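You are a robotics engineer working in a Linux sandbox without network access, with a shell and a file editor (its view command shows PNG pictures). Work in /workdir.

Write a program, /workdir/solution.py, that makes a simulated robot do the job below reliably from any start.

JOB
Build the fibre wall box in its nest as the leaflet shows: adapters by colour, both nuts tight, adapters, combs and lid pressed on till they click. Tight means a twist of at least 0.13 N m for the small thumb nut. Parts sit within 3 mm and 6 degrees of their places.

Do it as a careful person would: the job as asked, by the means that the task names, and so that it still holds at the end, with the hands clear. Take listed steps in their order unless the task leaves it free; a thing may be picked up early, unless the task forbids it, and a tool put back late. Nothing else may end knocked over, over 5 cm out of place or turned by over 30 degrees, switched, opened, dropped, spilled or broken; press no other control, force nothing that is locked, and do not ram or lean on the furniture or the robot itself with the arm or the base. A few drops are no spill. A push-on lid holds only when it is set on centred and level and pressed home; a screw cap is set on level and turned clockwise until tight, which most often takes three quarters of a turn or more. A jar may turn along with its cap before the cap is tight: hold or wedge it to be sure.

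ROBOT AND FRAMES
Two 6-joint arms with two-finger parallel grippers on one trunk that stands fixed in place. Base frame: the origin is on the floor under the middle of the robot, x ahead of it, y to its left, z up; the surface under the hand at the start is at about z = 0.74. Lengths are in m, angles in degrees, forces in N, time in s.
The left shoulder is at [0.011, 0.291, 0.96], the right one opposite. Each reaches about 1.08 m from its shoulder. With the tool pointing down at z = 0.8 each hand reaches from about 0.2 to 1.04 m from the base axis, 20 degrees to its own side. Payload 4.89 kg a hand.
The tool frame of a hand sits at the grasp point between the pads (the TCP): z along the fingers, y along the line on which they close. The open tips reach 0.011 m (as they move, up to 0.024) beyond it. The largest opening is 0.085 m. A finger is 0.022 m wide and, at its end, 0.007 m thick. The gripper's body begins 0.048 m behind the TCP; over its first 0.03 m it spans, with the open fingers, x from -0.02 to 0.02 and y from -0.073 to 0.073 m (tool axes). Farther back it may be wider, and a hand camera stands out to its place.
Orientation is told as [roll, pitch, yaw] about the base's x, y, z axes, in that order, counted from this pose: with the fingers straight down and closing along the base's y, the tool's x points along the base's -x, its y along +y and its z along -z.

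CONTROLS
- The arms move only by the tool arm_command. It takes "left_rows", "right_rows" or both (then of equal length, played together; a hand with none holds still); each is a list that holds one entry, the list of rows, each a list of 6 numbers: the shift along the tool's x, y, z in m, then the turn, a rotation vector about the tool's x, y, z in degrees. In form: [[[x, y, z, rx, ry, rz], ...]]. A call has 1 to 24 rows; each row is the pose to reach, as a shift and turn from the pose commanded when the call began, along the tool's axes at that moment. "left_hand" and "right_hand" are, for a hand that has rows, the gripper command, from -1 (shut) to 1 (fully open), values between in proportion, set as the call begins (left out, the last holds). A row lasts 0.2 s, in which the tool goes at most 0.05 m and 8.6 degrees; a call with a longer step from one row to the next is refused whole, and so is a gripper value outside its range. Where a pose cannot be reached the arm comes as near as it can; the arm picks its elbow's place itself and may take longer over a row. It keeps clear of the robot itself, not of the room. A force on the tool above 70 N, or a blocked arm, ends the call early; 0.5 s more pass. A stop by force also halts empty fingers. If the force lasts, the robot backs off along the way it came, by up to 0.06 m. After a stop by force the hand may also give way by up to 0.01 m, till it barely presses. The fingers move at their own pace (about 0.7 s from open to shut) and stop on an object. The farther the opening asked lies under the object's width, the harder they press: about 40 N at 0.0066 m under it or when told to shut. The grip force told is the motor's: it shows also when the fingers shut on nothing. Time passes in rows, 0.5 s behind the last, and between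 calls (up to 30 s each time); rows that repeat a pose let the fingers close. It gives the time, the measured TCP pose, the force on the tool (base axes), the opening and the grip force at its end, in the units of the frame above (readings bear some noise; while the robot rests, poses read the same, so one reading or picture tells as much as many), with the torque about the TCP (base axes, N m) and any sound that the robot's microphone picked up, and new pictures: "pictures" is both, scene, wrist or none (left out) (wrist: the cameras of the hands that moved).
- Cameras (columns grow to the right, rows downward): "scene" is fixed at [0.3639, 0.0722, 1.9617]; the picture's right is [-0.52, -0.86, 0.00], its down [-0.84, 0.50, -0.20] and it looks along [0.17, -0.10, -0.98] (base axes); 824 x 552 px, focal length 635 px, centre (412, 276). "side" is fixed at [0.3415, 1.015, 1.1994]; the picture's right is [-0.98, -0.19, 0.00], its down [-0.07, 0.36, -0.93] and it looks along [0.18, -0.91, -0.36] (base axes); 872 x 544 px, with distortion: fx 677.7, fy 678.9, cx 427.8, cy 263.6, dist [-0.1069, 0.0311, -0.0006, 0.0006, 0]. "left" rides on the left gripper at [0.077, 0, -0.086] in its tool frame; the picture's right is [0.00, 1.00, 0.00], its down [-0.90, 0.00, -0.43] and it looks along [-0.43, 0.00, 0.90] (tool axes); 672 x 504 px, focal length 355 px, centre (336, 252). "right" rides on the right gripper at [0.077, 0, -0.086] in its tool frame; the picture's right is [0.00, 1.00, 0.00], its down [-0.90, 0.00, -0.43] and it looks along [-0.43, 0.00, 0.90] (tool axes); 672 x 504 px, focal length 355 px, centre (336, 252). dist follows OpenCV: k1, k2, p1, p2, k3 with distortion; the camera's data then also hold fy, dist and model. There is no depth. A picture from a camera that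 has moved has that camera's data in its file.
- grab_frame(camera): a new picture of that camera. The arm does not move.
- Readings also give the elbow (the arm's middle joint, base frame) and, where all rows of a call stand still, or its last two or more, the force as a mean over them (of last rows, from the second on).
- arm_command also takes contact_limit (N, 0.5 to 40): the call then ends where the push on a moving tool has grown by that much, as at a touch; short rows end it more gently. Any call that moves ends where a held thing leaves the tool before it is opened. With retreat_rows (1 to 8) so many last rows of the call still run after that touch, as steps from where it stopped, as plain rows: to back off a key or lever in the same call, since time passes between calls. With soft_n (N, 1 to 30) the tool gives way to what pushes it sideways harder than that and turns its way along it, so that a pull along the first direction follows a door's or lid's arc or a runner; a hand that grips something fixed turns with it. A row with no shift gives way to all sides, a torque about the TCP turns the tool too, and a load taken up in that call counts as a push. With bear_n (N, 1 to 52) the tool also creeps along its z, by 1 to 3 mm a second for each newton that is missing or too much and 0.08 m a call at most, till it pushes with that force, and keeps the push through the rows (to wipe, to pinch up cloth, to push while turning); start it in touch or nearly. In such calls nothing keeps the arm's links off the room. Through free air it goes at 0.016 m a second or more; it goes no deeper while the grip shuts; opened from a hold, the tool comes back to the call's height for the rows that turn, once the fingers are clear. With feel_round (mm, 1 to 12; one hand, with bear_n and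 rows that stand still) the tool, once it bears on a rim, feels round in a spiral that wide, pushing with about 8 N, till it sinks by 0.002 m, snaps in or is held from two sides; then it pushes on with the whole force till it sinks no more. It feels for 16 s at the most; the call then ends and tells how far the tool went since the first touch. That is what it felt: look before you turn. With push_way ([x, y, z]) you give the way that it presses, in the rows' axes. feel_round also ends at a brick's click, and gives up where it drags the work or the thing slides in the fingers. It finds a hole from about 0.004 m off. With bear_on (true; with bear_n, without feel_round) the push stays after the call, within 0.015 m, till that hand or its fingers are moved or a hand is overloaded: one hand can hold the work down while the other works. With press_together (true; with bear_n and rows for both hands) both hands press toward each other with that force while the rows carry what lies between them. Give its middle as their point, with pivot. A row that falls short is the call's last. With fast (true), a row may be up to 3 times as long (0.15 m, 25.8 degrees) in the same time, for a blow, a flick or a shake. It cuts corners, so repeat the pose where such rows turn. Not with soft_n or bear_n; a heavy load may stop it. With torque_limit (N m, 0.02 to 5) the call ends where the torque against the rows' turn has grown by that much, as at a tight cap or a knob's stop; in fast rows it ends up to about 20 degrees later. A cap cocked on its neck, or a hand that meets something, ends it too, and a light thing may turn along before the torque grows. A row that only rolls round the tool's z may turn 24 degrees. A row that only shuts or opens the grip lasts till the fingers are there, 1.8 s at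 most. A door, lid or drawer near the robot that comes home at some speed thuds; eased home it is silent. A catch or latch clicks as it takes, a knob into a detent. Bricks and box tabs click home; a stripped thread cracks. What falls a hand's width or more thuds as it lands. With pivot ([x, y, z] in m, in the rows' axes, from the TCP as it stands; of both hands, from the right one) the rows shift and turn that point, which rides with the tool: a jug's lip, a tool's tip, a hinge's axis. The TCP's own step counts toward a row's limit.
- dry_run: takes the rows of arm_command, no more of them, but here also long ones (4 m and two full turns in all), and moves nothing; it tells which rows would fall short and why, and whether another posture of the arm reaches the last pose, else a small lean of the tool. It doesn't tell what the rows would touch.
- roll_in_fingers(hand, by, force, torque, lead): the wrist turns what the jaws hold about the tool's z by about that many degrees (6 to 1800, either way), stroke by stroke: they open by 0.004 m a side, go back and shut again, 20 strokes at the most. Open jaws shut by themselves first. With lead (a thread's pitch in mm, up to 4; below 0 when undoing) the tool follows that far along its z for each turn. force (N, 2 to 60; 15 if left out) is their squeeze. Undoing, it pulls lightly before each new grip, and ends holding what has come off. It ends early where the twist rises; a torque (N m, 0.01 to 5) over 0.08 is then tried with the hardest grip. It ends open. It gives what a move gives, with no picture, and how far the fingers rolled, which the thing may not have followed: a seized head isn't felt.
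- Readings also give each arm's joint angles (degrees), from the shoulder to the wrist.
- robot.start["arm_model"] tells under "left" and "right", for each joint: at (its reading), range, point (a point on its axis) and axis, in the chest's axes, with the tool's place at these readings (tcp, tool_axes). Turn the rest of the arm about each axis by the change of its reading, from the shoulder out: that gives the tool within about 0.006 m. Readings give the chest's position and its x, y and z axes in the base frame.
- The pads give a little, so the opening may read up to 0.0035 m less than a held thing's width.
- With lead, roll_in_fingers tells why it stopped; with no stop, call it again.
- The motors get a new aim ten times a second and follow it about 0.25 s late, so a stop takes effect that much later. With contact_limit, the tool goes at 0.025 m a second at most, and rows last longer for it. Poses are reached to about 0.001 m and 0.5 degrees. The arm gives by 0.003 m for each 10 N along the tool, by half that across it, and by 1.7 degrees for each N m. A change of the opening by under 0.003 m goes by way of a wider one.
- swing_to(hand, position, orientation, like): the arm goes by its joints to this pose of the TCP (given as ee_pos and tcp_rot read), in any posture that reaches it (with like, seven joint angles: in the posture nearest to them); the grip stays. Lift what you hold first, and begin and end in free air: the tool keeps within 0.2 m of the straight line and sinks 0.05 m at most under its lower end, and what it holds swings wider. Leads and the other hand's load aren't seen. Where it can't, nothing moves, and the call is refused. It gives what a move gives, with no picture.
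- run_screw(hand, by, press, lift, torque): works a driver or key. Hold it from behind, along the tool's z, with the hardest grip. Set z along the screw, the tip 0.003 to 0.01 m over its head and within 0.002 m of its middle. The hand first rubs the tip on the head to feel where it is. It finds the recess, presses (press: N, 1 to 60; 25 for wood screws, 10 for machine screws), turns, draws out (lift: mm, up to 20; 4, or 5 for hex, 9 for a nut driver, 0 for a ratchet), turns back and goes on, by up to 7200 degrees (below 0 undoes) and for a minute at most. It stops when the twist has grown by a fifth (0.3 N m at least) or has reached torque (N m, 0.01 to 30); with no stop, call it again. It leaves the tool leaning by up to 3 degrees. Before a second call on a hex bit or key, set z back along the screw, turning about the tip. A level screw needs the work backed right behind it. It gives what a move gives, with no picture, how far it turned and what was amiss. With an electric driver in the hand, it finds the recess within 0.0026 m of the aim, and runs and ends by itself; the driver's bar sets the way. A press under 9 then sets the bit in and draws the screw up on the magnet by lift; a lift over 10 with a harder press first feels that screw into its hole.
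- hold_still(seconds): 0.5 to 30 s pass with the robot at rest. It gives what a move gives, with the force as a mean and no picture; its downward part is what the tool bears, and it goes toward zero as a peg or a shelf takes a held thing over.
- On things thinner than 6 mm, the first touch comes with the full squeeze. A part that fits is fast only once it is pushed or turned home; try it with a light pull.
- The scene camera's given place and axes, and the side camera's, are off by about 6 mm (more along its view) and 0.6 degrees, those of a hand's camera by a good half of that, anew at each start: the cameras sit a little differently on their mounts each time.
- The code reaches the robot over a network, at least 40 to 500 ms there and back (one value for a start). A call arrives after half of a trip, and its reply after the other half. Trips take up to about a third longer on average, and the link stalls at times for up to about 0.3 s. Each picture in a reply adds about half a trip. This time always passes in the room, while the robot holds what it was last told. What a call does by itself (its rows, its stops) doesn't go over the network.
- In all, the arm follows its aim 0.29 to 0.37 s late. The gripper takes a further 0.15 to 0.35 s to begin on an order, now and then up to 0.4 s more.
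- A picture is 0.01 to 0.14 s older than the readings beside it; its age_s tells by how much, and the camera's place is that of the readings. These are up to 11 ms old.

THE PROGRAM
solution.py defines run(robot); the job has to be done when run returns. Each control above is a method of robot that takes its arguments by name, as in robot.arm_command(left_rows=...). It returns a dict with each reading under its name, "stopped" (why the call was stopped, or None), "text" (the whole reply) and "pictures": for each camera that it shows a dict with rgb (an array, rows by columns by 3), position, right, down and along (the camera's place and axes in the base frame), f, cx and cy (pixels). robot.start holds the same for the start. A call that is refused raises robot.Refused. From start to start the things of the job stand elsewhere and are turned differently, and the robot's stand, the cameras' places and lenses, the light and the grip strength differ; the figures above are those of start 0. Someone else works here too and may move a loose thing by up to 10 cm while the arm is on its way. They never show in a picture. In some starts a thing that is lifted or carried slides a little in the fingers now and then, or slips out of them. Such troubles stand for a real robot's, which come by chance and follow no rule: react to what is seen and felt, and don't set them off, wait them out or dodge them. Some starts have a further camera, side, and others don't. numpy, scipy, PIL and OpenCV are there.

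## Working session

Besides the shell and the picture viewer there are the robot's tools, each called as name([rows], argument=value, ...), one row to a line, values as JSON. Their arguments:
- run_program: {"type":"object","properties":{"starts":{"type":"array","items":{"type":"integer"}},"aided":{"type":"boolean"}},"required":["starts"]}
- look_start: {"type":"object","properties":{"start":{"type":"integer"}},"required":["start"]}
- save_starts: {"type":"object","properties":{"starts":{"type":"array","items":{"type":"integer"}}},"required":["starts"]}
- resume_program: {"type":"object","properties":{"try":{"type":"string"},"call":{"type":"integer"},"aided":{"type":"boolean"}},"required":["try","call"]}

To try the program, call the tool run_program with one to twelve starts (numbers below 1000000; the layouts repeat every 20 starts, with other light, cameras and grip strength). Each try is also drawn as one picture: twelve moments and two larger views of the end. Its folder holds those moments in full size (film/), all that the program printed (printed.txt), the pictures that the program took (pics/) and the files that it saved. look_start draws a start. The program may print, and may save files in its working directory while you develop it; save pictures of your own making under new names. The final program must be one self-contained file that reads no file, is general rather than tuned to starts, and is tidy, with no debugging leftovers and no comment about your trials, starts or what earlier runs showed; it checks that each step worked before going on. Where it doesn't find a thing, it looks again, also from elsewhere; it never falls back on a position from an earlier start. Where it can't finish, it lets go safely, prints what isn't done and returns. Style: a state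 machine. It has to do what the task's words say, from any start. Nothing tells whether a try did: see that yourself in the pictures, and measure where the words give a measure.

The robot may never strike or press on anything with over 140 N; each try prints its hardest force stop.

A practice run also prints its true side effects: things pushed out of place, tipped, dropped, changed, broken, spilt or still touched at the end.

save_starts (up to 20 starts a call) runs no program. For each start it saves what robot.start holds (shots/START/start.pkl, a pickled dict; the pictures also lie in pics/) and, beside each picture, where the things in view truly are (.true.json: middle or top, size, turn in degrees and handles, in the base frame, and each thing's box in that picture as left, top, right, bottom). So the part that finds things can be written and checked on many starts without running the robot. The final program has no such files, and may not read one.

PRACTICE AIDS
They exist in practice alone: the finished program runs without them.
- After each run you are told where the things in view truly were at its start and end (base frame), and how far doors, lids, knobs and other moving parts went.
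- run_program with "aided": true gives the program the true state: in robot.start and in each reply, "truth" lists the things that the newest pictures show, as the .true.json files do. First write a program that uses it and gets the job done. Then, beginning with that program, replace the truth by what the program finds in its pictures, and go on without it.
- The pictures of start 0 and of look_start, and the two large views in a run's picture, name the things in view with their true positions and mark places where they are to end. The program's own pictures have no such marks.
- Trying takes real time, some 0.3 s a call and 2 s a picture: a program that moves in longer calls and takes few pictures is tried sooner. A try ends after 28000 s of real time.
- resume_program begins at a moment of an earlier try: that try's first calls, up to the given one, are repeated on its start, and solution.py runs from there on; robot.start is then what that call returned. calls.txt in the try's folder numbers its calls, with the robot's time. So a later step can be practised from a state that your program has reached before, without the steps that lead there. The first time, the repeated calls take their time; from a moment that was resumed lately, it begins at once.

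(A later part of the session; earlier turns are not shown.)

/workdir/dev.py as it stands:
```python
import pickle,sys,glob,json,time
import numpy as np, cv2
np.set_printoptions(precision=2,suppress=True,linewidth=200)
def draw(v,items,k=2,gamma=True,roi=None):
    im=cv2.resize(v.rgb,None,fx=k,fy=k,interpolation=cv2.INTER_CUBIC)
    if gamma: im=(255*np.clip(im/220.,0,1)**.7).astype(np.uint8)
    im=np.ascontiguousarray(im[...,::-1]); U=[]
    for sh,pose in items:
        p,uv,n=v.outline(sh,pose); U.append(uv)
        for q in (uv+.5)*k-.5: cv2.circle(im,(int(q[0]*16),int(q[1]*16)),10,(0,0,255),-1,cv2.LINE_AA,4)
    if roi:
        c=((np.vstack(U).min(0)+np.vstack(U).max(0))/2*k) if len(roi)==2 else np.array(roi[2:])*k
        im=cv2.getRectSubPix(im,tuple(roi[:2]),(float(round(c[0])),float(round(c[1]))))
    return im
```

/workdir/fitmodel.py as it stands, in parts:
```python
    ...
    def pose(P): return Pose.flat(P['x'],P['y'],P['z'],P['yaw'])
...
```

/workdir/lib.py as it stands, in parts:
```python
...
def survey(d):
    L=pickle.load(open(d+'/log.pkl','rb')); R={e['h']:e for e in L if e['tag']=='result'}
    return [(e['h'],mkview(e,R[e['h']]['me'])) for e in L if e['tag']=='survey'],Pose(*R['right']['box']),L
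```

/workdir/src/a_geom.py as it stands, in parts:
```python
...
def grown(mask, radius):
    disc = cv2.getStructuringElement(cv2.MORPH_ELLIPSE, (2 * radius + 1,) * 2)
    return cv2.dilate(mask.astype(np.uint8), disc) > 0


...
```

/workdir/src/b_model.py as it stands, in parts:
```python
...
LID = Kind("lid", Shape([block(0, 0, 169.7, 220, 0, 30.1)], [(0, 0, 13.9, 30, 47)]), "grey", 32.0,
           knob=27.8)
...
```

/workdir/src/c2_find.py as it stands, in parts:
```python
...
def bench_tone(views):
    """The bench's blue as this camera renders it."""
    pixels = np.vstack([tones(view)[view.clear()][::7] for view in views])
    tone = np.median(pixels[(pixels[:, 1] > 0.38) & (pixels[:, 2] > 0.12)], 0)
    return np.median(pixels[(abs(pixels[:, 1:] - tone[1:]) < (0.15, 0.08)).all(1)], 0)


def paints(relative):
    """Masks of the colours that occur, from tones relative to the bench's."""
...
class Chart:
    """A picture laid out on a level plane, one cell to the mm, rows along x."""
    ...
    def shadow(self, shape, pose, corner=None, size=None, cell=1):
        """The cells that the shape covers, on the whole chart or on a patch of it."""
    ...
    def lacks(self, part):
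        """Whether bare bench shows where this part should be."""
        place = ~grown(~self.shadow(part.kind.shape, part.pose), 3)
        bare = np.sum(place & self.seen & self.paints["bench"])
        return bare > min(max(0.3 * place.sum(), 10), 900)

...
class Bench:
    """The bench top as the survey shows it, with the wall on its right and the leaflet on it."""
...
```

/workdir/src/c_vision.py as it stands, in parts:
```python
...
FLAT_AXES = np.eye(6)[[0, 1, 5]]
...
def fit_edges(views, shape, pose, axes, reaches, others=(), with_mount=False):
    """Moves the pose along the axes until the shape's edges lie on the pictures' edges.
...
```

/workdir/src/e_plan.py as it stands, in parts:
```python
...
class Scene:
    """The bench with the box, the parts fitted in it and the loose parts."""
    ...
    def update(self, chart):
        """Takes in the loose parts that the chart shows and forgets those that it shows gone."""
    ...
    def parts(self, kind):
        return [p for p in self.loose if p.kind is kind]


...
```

```bash
cd /workdir; cat lib.py t7.py; cat ex/e6.py; cat ex/e5.py; ls ex runs
```

```text
import glob,pickle,time,json,sys
for f in ('a_geom','b_model','c_vision','c2_find','d_arm','e_plan'): exec(open(f'/workdir/src/{f}.py').read())
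from dev import draw
NAMES={'cable grommet':GROMMET,'fibre spool':SPOOL,'splitter module':SPLITTER,'cable clamp bar':BAR,'white splice cassette':CASSETTE,'cassette cover':COVER,'blue adapter':BLUE_ADAPTER,'green adapter':GREEN_ADAPTER,'small thumb nut':NUT,'splice comb':COMB}
def true_parts(things):
    if isinstance(things,dict): things=things['things']
    return [Part(NAMES[t['name']],Pose.flat(t['centre'][0]*1000,t['centre'][1]*1000,740,t['yaw']+(90 if t['name']=='splice comb' else 0))) for t in things if t['name'] in NAMES]
def layout(s):
    P=[]
    for f in glob.glob(f'/workdir/shots/{s%20}/pics/*.true.json'):
        for p in true_parts(json.load(open(f))):
            if not any(np.linalg.norm(q.pose.p-p.pose.p)<3 for q in P): P.append(p)
    return P
def mkview(e,me): return View(e['pic'],np.array(me),e['opening'],Pose(*e['tool']))
def survey(d):
    L=pickle.load(open(d+'/log.pkl','rb')); R={e['h']:e for e in L if e['tag']=='result'}
    return [(e['h'],mkview(e,R[e['h']]['me'])) for e in L if e['tag']=='survey'],Pose(*R['right']['box']),L
from lib import *
class R: pass
for d in sorted(glob.glob('runs/008_*')):
    V,box,L=survey(d); s=int(d.split('start')[1]); r=R(); r.start=pickle.load(open(f'shots/{s%20}/start.pkl','rb'))
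    arms=[Arm(r,'right'),Arm(r,'left')]
    for a in arms: a.box=box; a.aim=a.rest
    tone={h:bench_tone([v for g,v in V if g==h]) for h in('left','right')}
    C=[Chart(v,tone[h],box.p[2]) for h,v in V]; sc=Scene(box,Bench(C,box))
    for c in C: sc.update(c)
    print(s,len(sc.loose),[k.name for k in KINDS if len(sc.parts(k))!=sum(t.kind is k for t in STEPS)])
    t0=time.time()
    for st in STEPS:
        G=[plan_grasp(sc,arms,st,p,Relief(sc,1,p)) for p in sc.parts(st.kind)]
        if not any(G): print('  NONE',st.name); continue
        g=min(filter(None,G),key=lambda g:g.cost); a=g.arm; held=in_hand(st.kind,g.grip)
        if arms[0] is not a: arms[0].aim=arms[0].rest; arms.reverse()
        ok=plan_route(sc,a,g.tool.shifted(dz=45),hand_points(g.grip.opening,g.grip.opening),50)
        sc.forget(g.part); a.aim=a.tool=g.tool
        T=seat_pose(sc,a,st,held) if g.direct else plan_spare_place(sc,arms,st,held)
        rt=T and plan_route(sc,a,T.shifted(dz=st.entry+10),np.vstack([hand_points(g.grip.width,g.grip.width),held(underside(st.kind))]),14)
        if g.cost>4 or not ok or not rt: q=g.grip; print('  ',st.name,a.name,round(g.cost,1),g.part.pose.p[:2],'yaw',q.yaw,'off',round(q.offset),'lean',q.lean,'lift',q.lift,'play',round(q.opening-q.width),g.direct,T and (T@held).p[:2].round(),ok and len(ok),rt and (len(rt),round(max(p.p[2] for p in rt))))
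        sc.fitted.append(st); a.aim=a.tool=(T or g.tool).shifted(dz=50)
    print('  time',round(time.time()-t0))

import pickle
LOG=[]
def snap(arm,tag,**k):
    arm.send([arm.aim],pictures='wrist'); v=arm.view()
    LOG.append(dict(tag=tag,h=arm.name,pic=arm.reply['pictures'][arm.name],tool=(v.tool.p,v.tool.r),opening=v.opening,truth=arm.reply.get('truth'))); return v
def run(robot):
    np.set_printoptions(precision=2,suppress=True)
    arms=[Arm(robot,'left'),Arm(robot,'right')]; views=[]
    park={a.name:tool_pose((440,430 if a.side>0 else -350,1020),0) for a in arms}
    for a in arms:
        y=280*a.side
        for x,pitch in ((780,-18),(690,0),(470,0)):
            a.move(tool_pose((x,y,1020),0,(0,pitch))); views.append(snap(a,'survey'))
        a.move(park[a.name])
    box=find_nest(views)
    for a in arms:
        vs=[]
        for x,y,z,yaw,lean in ((-10,0,150,0,(0,0)),(-30,0,110,0,(0,-25)),(-20,-30,85,-90,(0,0)),(-20,30,85,90,(0,0)),(-20,0,110,90*a.side,(-22*a.side,0))):
            a.move(tool_pose(box((x,y,z)),yaw+box.yaw,lean)); vs.append(snap(a,'cal'))
        b,sup=calibrate(vs,box); print(a.name,b.p,round(b.yaw,2),round(sup,2),a.mount_error)
        LOG.append(dict(tag='result',h=a.name,box=(b.p,b.r),me=a.mount_error))
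        if a.side>0: a.move(a.aim.shifted(dz=60),park[a.name])
    pickle.dump(LOG,open('log.pkl','wb'))

import pickle
LOG=[]
def rec(tag,arm,v,**k):
    LOG.append(dict(tag=tag,h=arm.name,pic=arm.reply['pictures'][arm.name],tool=(v.tool.p,v.tool.r),opening=v.opening,me=arm.mount_error.copy(),**k)); return v
def snap(arm,tag,**k):
    arm.send([arm.aim],pictures='wrist'); return rec(tag,arm,arm.view(),**k)
def settle(arm,T,tol=0.35,n=4):
    for i in range(n):
        arm.send(arm.line(arm.aim,T)+[T]*1); arm.aim=arm.tool
        e=arm.tool.p-T.p
        if np.hypot(*e[:2])<tol and abs(e[2])<1: break
    print('  settle',i+1,e,round(arm.tool.angle_to(T),2))
NAMES={'cable grommet':'grommet','fibre spool':'spool','splitter module':'splitter','cable clamp bar':'bar','white splice cassette':'cassette','cassette cover':'cover','blue adapter':'blue adapter','green adapter':'green adapter','small thumb nut':'nut','splice comb':'comb'}

STEPS=[('bar',(-50,59,16),90,1.5,15.6,19),('nut',(-50,30,24),0,4,17.6,11),('nut',(-50,88,24),0,4,17.6,11),
 ('splitter',(36,0,10),90,5,19.7,4),('spool',(36,72,10),0,2,44,40),('spool',(36,-72,10),0,2,44,40),('cassette',(36,0,24.7),90,1.5,56,26),
 ('comb',(36,28,27.3),0,4.5,23.7,4),('comb',(36,-28,27.3),0,4.5,23.7,4),('cover',(36,0,33.4),90,1.5,55.8,17),('lid',(0,0,23.3),0,31.5,27.8,28)]
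def st(a,tag,S=None):
    r=a.reply
    print('  ',tag,'t',r['t'],'d',(S.inv()@a.tool).p*(-1,1,-1) if S else '', 'F',a.force,'T',r[a.name+'_torque'],'w',round(a.opening,1),'g',a.squeeze,r['stopped'],r.get('heard'),[l for l in r['text'].split('\n') if 'heard' in l])
def truths(r):
    t=r['truth']
    if isinstance(t,dict): t=t['things']
    return [[NAMES[t['name']],Pose.flat(t['centre'][0]*1000,t['centre'][1]*1000,740,t['yaw']+(90 if t['name']=='splice comb' else 0))] for t in t if t['name'] in NAMES]
def nut(a,S,k):
    heading=a.posture(a.tool)[0]; c=a.tool.p.copy()
    def at(yaw,z): return tool_pose((c[0],c[1],z),heading+yaw)
    z=c[2]; a.send([a.aim]*2,opening=23)
    for i in range(14):
        y0=a.coordinates(a.aim)[3]-heading; n=int(np.ceil(abs(135-y0)/22.6))
        a.send([at(y0+(135-y0)*(j+1)/n,z) for j in range(n)]); st(a,'back',S)
        a.send([a.aim],opening=14.5); st(a,'shut',S)
        a.send([at(135-22.5*(j+1),z-0.6*(j+1)/12) for j in range(12)],torque_limit=0.06); st(a,'turn yaw %.0f'%(a.coordinates(a.tool)[3]-heading),S)
        z-=0.6
        if a.reply['stopped']:
            print(a.reply['text']); z=a.tool.p[2]; break
        a.send([a.aim],opening=23)
    snap(a,'nut down')
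    a.send([a.aim],opening=23); y0=a.coordinates(a.aim)[3]-heading; n=int(np.ceil(abs(135-y0)/22.6))
    a.send([at(y0+(135-y0)*(j+1)/n,z) for j in range(n)]); st(a,'back',S)
    a.send([a.aim],opening=0); st(a,'shut',S)
    y=135
    for i in range(24):
        y-=6; a.send([at(y+3,z),at(y,z),at(y,z)]); st(a,'tight %.0f'%(a.coordinates(a.tool)[3]-heading),S)
        if abs(a.reply[a.name+'_torque'][2])>(0.2 if k else 0.5) or 'heard' in a.reply['text']: break
def run(robot):
    np.set_printoptions(precision=2,suppress=True)
    arms=[Arm(robot,'left'),Arm(robot,'right')]
    park={a.name:tool_pose((440,430 if a.side>0 else -350,1020),0) for a in arms}
    for a in arms: a.move(park[a.name])
    parts=truths(robot.arm_command(left_rows=[[[0]*6]],pictures='both'))+[['lid',Pose.flat(758,298.5,740,5)]]
    for a,b,m in zip(arms,((646.94,44.8,740.07,.03),(647.03,45.37,740.47,.12)),([3.68,.98,-6.5,.05,.48,-.19],[1.29,1.64,.3,-.32,-.1,-.12])):
        a.box=Pose.flat(*b); a.mount_error[:]=m
    last=None
    try:
      for name,seat,yaw,tip,width,entry in STEPS:
        kind=name.split()[-1]; sh=SHAPES[kind]
        part=[p for p in parts if p[0]==name][0]; parts.remove(part); P=part[1]
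        a=arms[0] if P.p[1]>50 else arms[1]
        if last is not None and last is not a: last.move(last.aim.shifted(dz=80),park[last.name])
        last=a
        G=Pose((0,0,tip+tip_reach(width)),DOWN)
        for k in range(3):
            P=Pose.flat(P.p[0],P.p[1],a.box.p[2],0 if kind in('nut','spool') else wrap(P.yaw,180))
            print(name,a.name,P.p,P.yaw)
            a.move((P@G).shifted(dz=65),(P@G).shifted(dz=40),opening=width+16)
            v=snap(a,'pre '+name,P=(P.p,P.r))
            if kind=='lid': break
            t=min([p for n,p in truths(robot.arm_command(left_rows=[[[0]*6]],pictures='both')) if n==name]+[P.shifted(500)],key=lambda p:np.linalg.norm(p.p-P.p))
            if not 4<np.linalg.norm(t.p-P.p)<130: break
            P=t; print('  moved')
        P2,sup=fit_edges([v],sh,P,ROUND_AXES if kind in('nut','spool') else FLAT_AXES,(10,6,4,3,2,1.5))
        print('  fit',P2.p-P.p,round(P2.yaw-P.yaw,2),round(sup,2)); P=P2
        settle(a,P@G,n=2)
        a.send([a.aim],opening=0); st(a,'closed',P@G)
        held=a.tool.inv()@P; print('  held',held.p)
        held=Pose((held.p[0],0,held.p[2]),DOWN)
        snap(a,'closed '+name,held=(held.p,held.r))
        S=a.box@Pose.flat(*seat,yaw*a.side)@held.inv()
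        a.move(a.aim.shifted(dz=65),S.shifted(dz=max(50,entry+15)),S.shifted(dz=entry+4))
        settle(a,S.shifted(dz=entry+3),n=3)
        v=snap(a,'above '+name,held=(held.p,held.r)); st(a,'above',S)
        for dz in (entry-3,entry/2-2,0,-2.5):
            if kind=='nut' and dz<=0: break
            a.send(a.line(a.aim,S.shifted(dz=dz),2)+[S.shifted(dz=dz)]*2,contact_limit=10); st(a,'down',S)
            if a.reply['stopped']: break
        if kind=='nut':
            nut(a,S,seat[1]>50)
        else:
            if kind in('comb','lid'):
                for dz in (-4,-6,-8,-10,-12)+((-15,-18,-21) if kind=='lid' else ()):
                    a.send(a.line(a.aim,S.shifted(dz=dz),2)+[S.shifted(dz=dz)]*3); st(a,'press %d'%dz,S)
                    if 'heard' in a.reply['text']: print(a.reply.keys()); break
            z=a.tool.p[2]; a.send(a.line(a.aim,S.shifted(dz=z-S.p[2]),5)+[S.shifted(dz=z-S.p[2])]*2); st(a,'eased',S)
            snap(a,'in '+name)
        a.send([a.aim],opening=width+8); st(a,'open',S)
        a.move(a.aim.shifted(dz=40)); snap(a,'after '+name); st(a,'after',S)
        a.move(a.aim.shifted(dz=25))
      a.move(a.aim.shifted(dz=60),park[a.name])
    finally:
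        pickle.dump(LOG,open('log.pkl','wb'))
ex:
base.py
e1.py
e2.py
e3.py
e4.py
e5.py
e6.py

runs:
002_start0
003_start0
004_start13
004_start2
004_start5
004_start8
006_start0
007_start0
008_start21
008_start23
008_start24
008_start26
008_start27
008_start29
008_start32
008_start34
008_start38
```

View /workdir/start0/pics/000_scene.png

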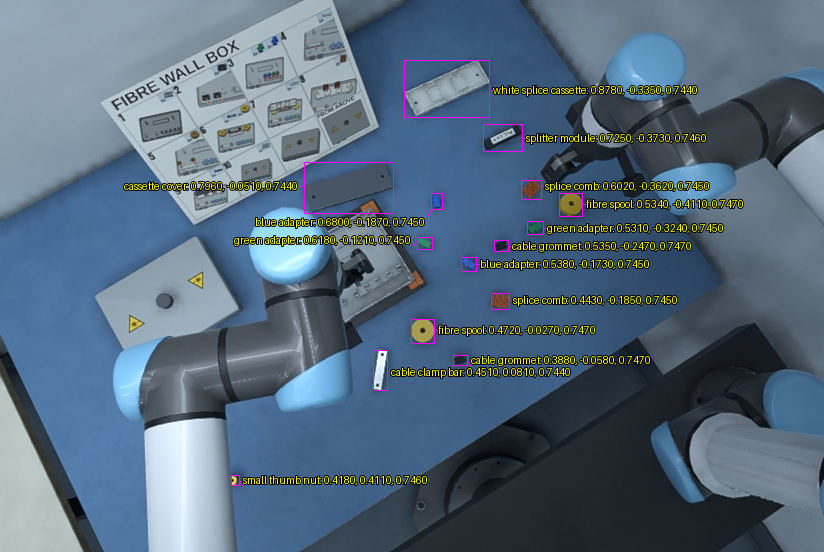

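View /workdir/start0/pics/000_side.png

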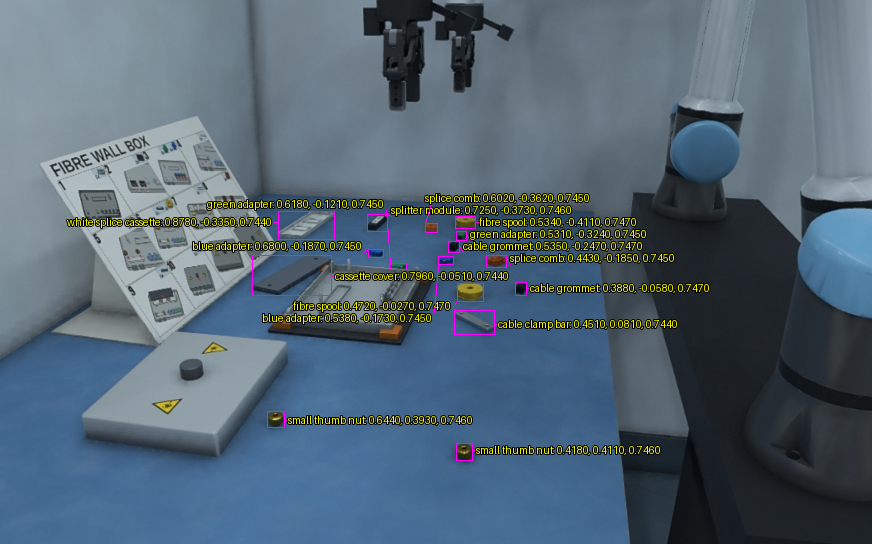

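```bash
cd /workdir; cat > t8.py <<'E'
from lib import *
for s in (27,29,38):
    V,box,L=survey(f'runs/008_start{s}')
    tone={h:bench_tone([v for g,v in V if g==h]) for h in('left','right')}
    C=[Chart(v,tone[h],box.p[2]) for h,v in V]; sc=Scene(box,Bench(C,box))
    for i,c in enumerate(C):
        for p in sc.parts(LID):
            place = ~grown(~c.shadow(p.kind.shape, p.pose), 3)
            print('   bare',np.sum(place & c.seen & c.paints["bench"]),place.sum())
            im=np.zeros(c.seen.shape+(3,),np.uint8); im[...,0]=200*(c.paints['bench']&c.seen); im[...,1]=place*120; im[...,2]=c.seen*80
            if c.lacks(p): cv2.imwrite(f'v/l{s}.png',im[::-1,::-1])
        sc.update(c); print(s,i,[(p.pose.p.round(),round(p.pose.yaw,1)) for p in sc.parts(LID)])
        for p in sc.parts(LID):
            P,sup=fit_edges([c.view],LID.shape,p.pose,FLAT_AXES,(8,5,3,2)); print('      fit',P.p.round(1),round(P.yaw,1),round(sup,2))
E
python3 t8.py
```

```text
27 0 [(array([796., 384., 740.]), 143.0)]
      fit [793.9 386.5 740.3] 141.5 0.84
   bare 642 43712
27 1 [(array([795., 388., 740.]), 143.5)]
      fit [793.5 386.3 740.3] 141.5 0.9
   bare 1027 49435
27 2 []
27 3 []
27 4 []
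27 5 []
29 0 [(array([865., 289., 740.]), -3.5)]
      fit [861.3 288.2 740. ] -4.0 0.86
   bare 523 45481
29 1 [(array([863., 289., 740.]), -3.5)]
      fit [861.6 287.9 740. ] -4.0 0.91
   bare 2847 36676
29 2 []
29 3 []
29 4 []
29 5 []
38 0 [(array([850., 229., 740.]), 80.5)]
      fit [847.6 226.5 740.4] 80.4 0.51
   bare 977 44067
38 1 [(array([844., 231., 740.]), 80.5)]
      fit [842.  227.8 740.4] 80.4 0.88
   bare 1331 31836
38 2 []
38 3 []
38 4 []
38 5 []
```

```bash
cd /workdir; python3 - <<'E'
import cv2,numpy as np
ims=[cv2.imread(f'v/l{s}.png') for s in (27,29,38)]
ims=[cv2.resize(i,(500,450)) for i in ims]
cv2.imwrite('v/a.png',np.hstack(ims))
E
```

```text
(no output)
```

View /workdir/v/a.png

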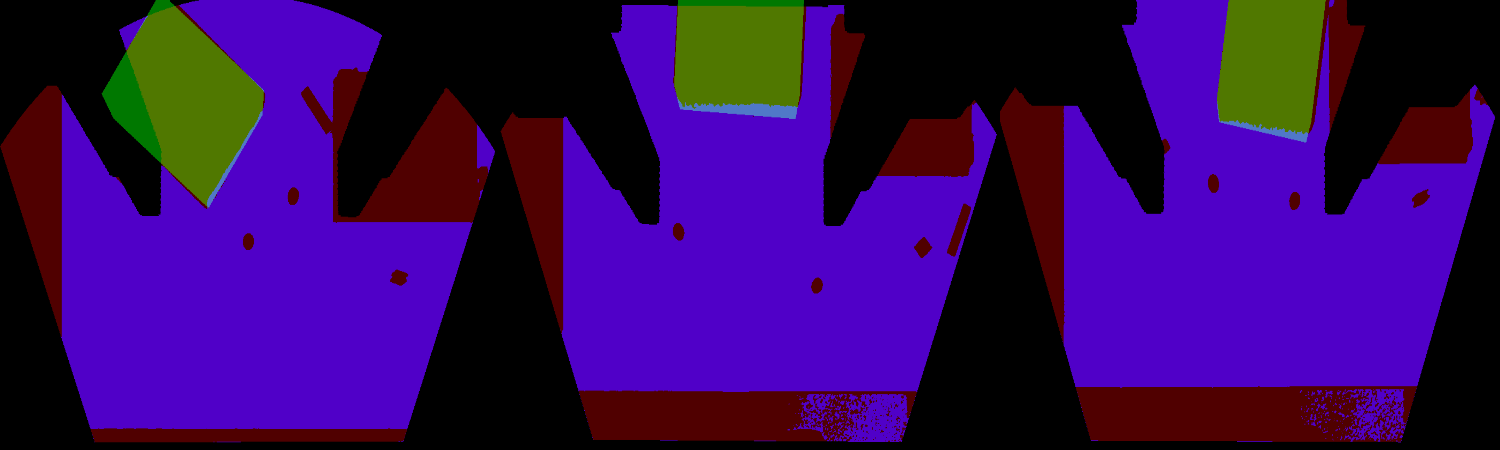

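```bash
cd /workdir; ls runs/007_start0 runs/007_start0/pics | head -30; head -20 runs/007_start0/calls.txt; cat runs/007_start0/pics/$(ls runs/007_start0/pics | grep json | head -3 | tail -1); cat sh.py dev.py t6.py; df -h /workdir | tail -1; grep -n "lid" -A12 runs/007_start0/printed.txt | tail -30
```

```text
runs/007_start0:
calls.txt
film
film.png
log.pkl
pics
printed.txt
solution.py

runs/007_start0/pics:
000_left.json
000_left.png
000_right.json
000_right.png
000_scene.json
000_scene.png
000_side.json
000_side.png
003_left.json
003_left.png
003_scene.json
003_scene.png
005_left.json
005_left.png
006_left.json
006_left.png
006_scene.json
006_scene.png
010_left.json
010_left.png
1 2.6 s arm_command
2 4.0 s arm_command
3 4.9 s arm_command
4 7.8 s arm_command
5 8.7 s arm_command
6 9.8 s arm_command
7 11.1 s arm_command
8 12.4 s arm_command
9 13.9 s arm_command
10 14.9 s arm_command
11 20.0 s arm_command
12 21.2 s arm_command
13 22.3 s arm_command
14 23.6 s arm_command
15 24.5 s arm_command
16 26.4 s arm_command
17 28.6 s arm_command
18 30.5 s arm_command
19 32.1 s arm_command
20 33.5 s arm_command
{"position": [0.3639, 0.0722, 1.9617], "right": [-0.5151, -0.8571, 0.0], "down": [-0.8395, 0.5045, -0.2017], "along": [0.1729, -0.1039, -0.9794], "f": 634.7, "cx": 412.0, "cy": 276.0, "age_s": 0.097}import pickle,sys,numpy as np,cv2
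L=pickle.load(open(sys.argv[1]+'/log.pkl','rb'))
if len(sys.argv)==2:
    for i,e in enumerate(L): print(i,e['tag'],e['h'],end=' | ')
else:
    ims=[]
    for i in sys.argv[2:]:
        e=L[int(i)]; im=np.ascontiguousarray((255*np.clip(e['pic']['rgb']/220.,0,1)**.75).astype(np.uint8)[...,::-1]); cv2.putText(im,i+' '+e['tag'],(5,20),0,.6,(0,255,255),2); ims.append(im)
    n=2 if len(ims)<=4 else 3
    while len(ims)%n: ims.append(0*ims[0])
    cv2.imwrite('v/a.png',np.vstack([np.hstack(ims[i:i+n]) for i in range(0,len(ims),n)]))
import pickle,sys,glob,json,time
import numpy as np, cv2
np.set_printoptions(precision=2,suppress=True,linewidth=200)
def draw(v,items,k=2,gamma=True,roi=None):
    im=cv2.resize(v.rgb,None,fx=k,fy=k,interpolation=cv2.INTER_CUBIC)
    if gamma: im=(255*np.clip(im/220.,0,1)**.7).astype(np.uint8)
    im=np.ascontiguousarray(im[...,::-1]); U=[]
    for sh,pose in items:
        p,uv,n=v.outline(sh,pose); U.append(uv)
        for q in (uv+.5)*k-.5: cv2.circle(im,(int(q[0]*16),int(q[1]*16)),10,(0,0,255),-1,cv2.LINE_AA,4)
    if roi:
        c=((np.vstack(U).min(0)+np.vstack(U).max(0))/2*k) if len(roi)==2 else np.array(roi[2:])*k
        im=cv2.getRectSubPix(im,tuple(roi[:2]),(float(round(c[0])),float(round(c[1]))))
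    return im
from lib import *
K={k.name.split()[-1]:k for k in KINDS}
for d in ('006','007'):
  L=pickle.load(open(f'runs/{d}_start0/log.pkl','rb'))
  for e in L:
    if 'held' not in e or e['opening']<3: continue
    k=K[e['tag'].split()[-1]]; v=mkview(e,e['me']); held=Pose(*e['held']); T=v.tool
    ray=(T@held)(k.size*(0,0,.5))-v.camera.p; d=np.cross(T.r[:,1],ray); d/=np.linalg.norm(d)
    ax=np.array([np.r_[d,0,0,0]]+([np.r_[0,0,0,T.r[:,1]]] if k.size[0]>60 else []))
    #ax=np.array([np.r_[T.r[:,0],0,0,0],np.r_[T.r[:,2],0,0,0],np.r_[0,0,0,T.r[:,1]]])
    P,sup=fit_edges([v],k.shape,T@held,ax,(5,3,2,1.5,1.5))
    h=T.inv()@P; print(e['tag'][:14].ljust(14),round((P.p-(T@held).p)@d,2),np.round(Rotation.from_matrix(h.r@held.r.T).as_rotvec(degrees=True)[1],1),round(sup,2),end=' | ' if 'closed' in e['tag'] else '\n')
/dev/vda        252G  2.3G   79G   3% /
272:lid left [758.   298.5  740.07] 5.0
273-  fit [-0.12  0.65  0.  ] 2.34 0.12
274-  settle 2 [0.42 0.05 0.15] 0.43
275-   closed t 566.4 d [ 0.17 -0.37  0.55] F [0.31 0.7  1.48] T [0.0, 0.0, -0.01] w 0.0 g 29.8 None None []
276-  held [ 0.37  0.56 55.73]
277-Traceback (most recent call last):
278-  File "<frozen runpy>", line 203, in _run_module_as_main
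279-  File "<frozen runpy>", line 88, in _run_code
282-  File "solution.py", line 650, in run
283-    a.move(a.aim.shifted(dz=65),S.shifted(dz=max(50,entry+15)),S.shifted(dz=entry+4))
284-    ~~~~~~^^^^^^^^^^^^^^^^^^^^^^^^^^^^^^^^^^^^^^^^^^^^^^^^^^^^^^^^^^^^^^^^^^^^^^^^^^^
```

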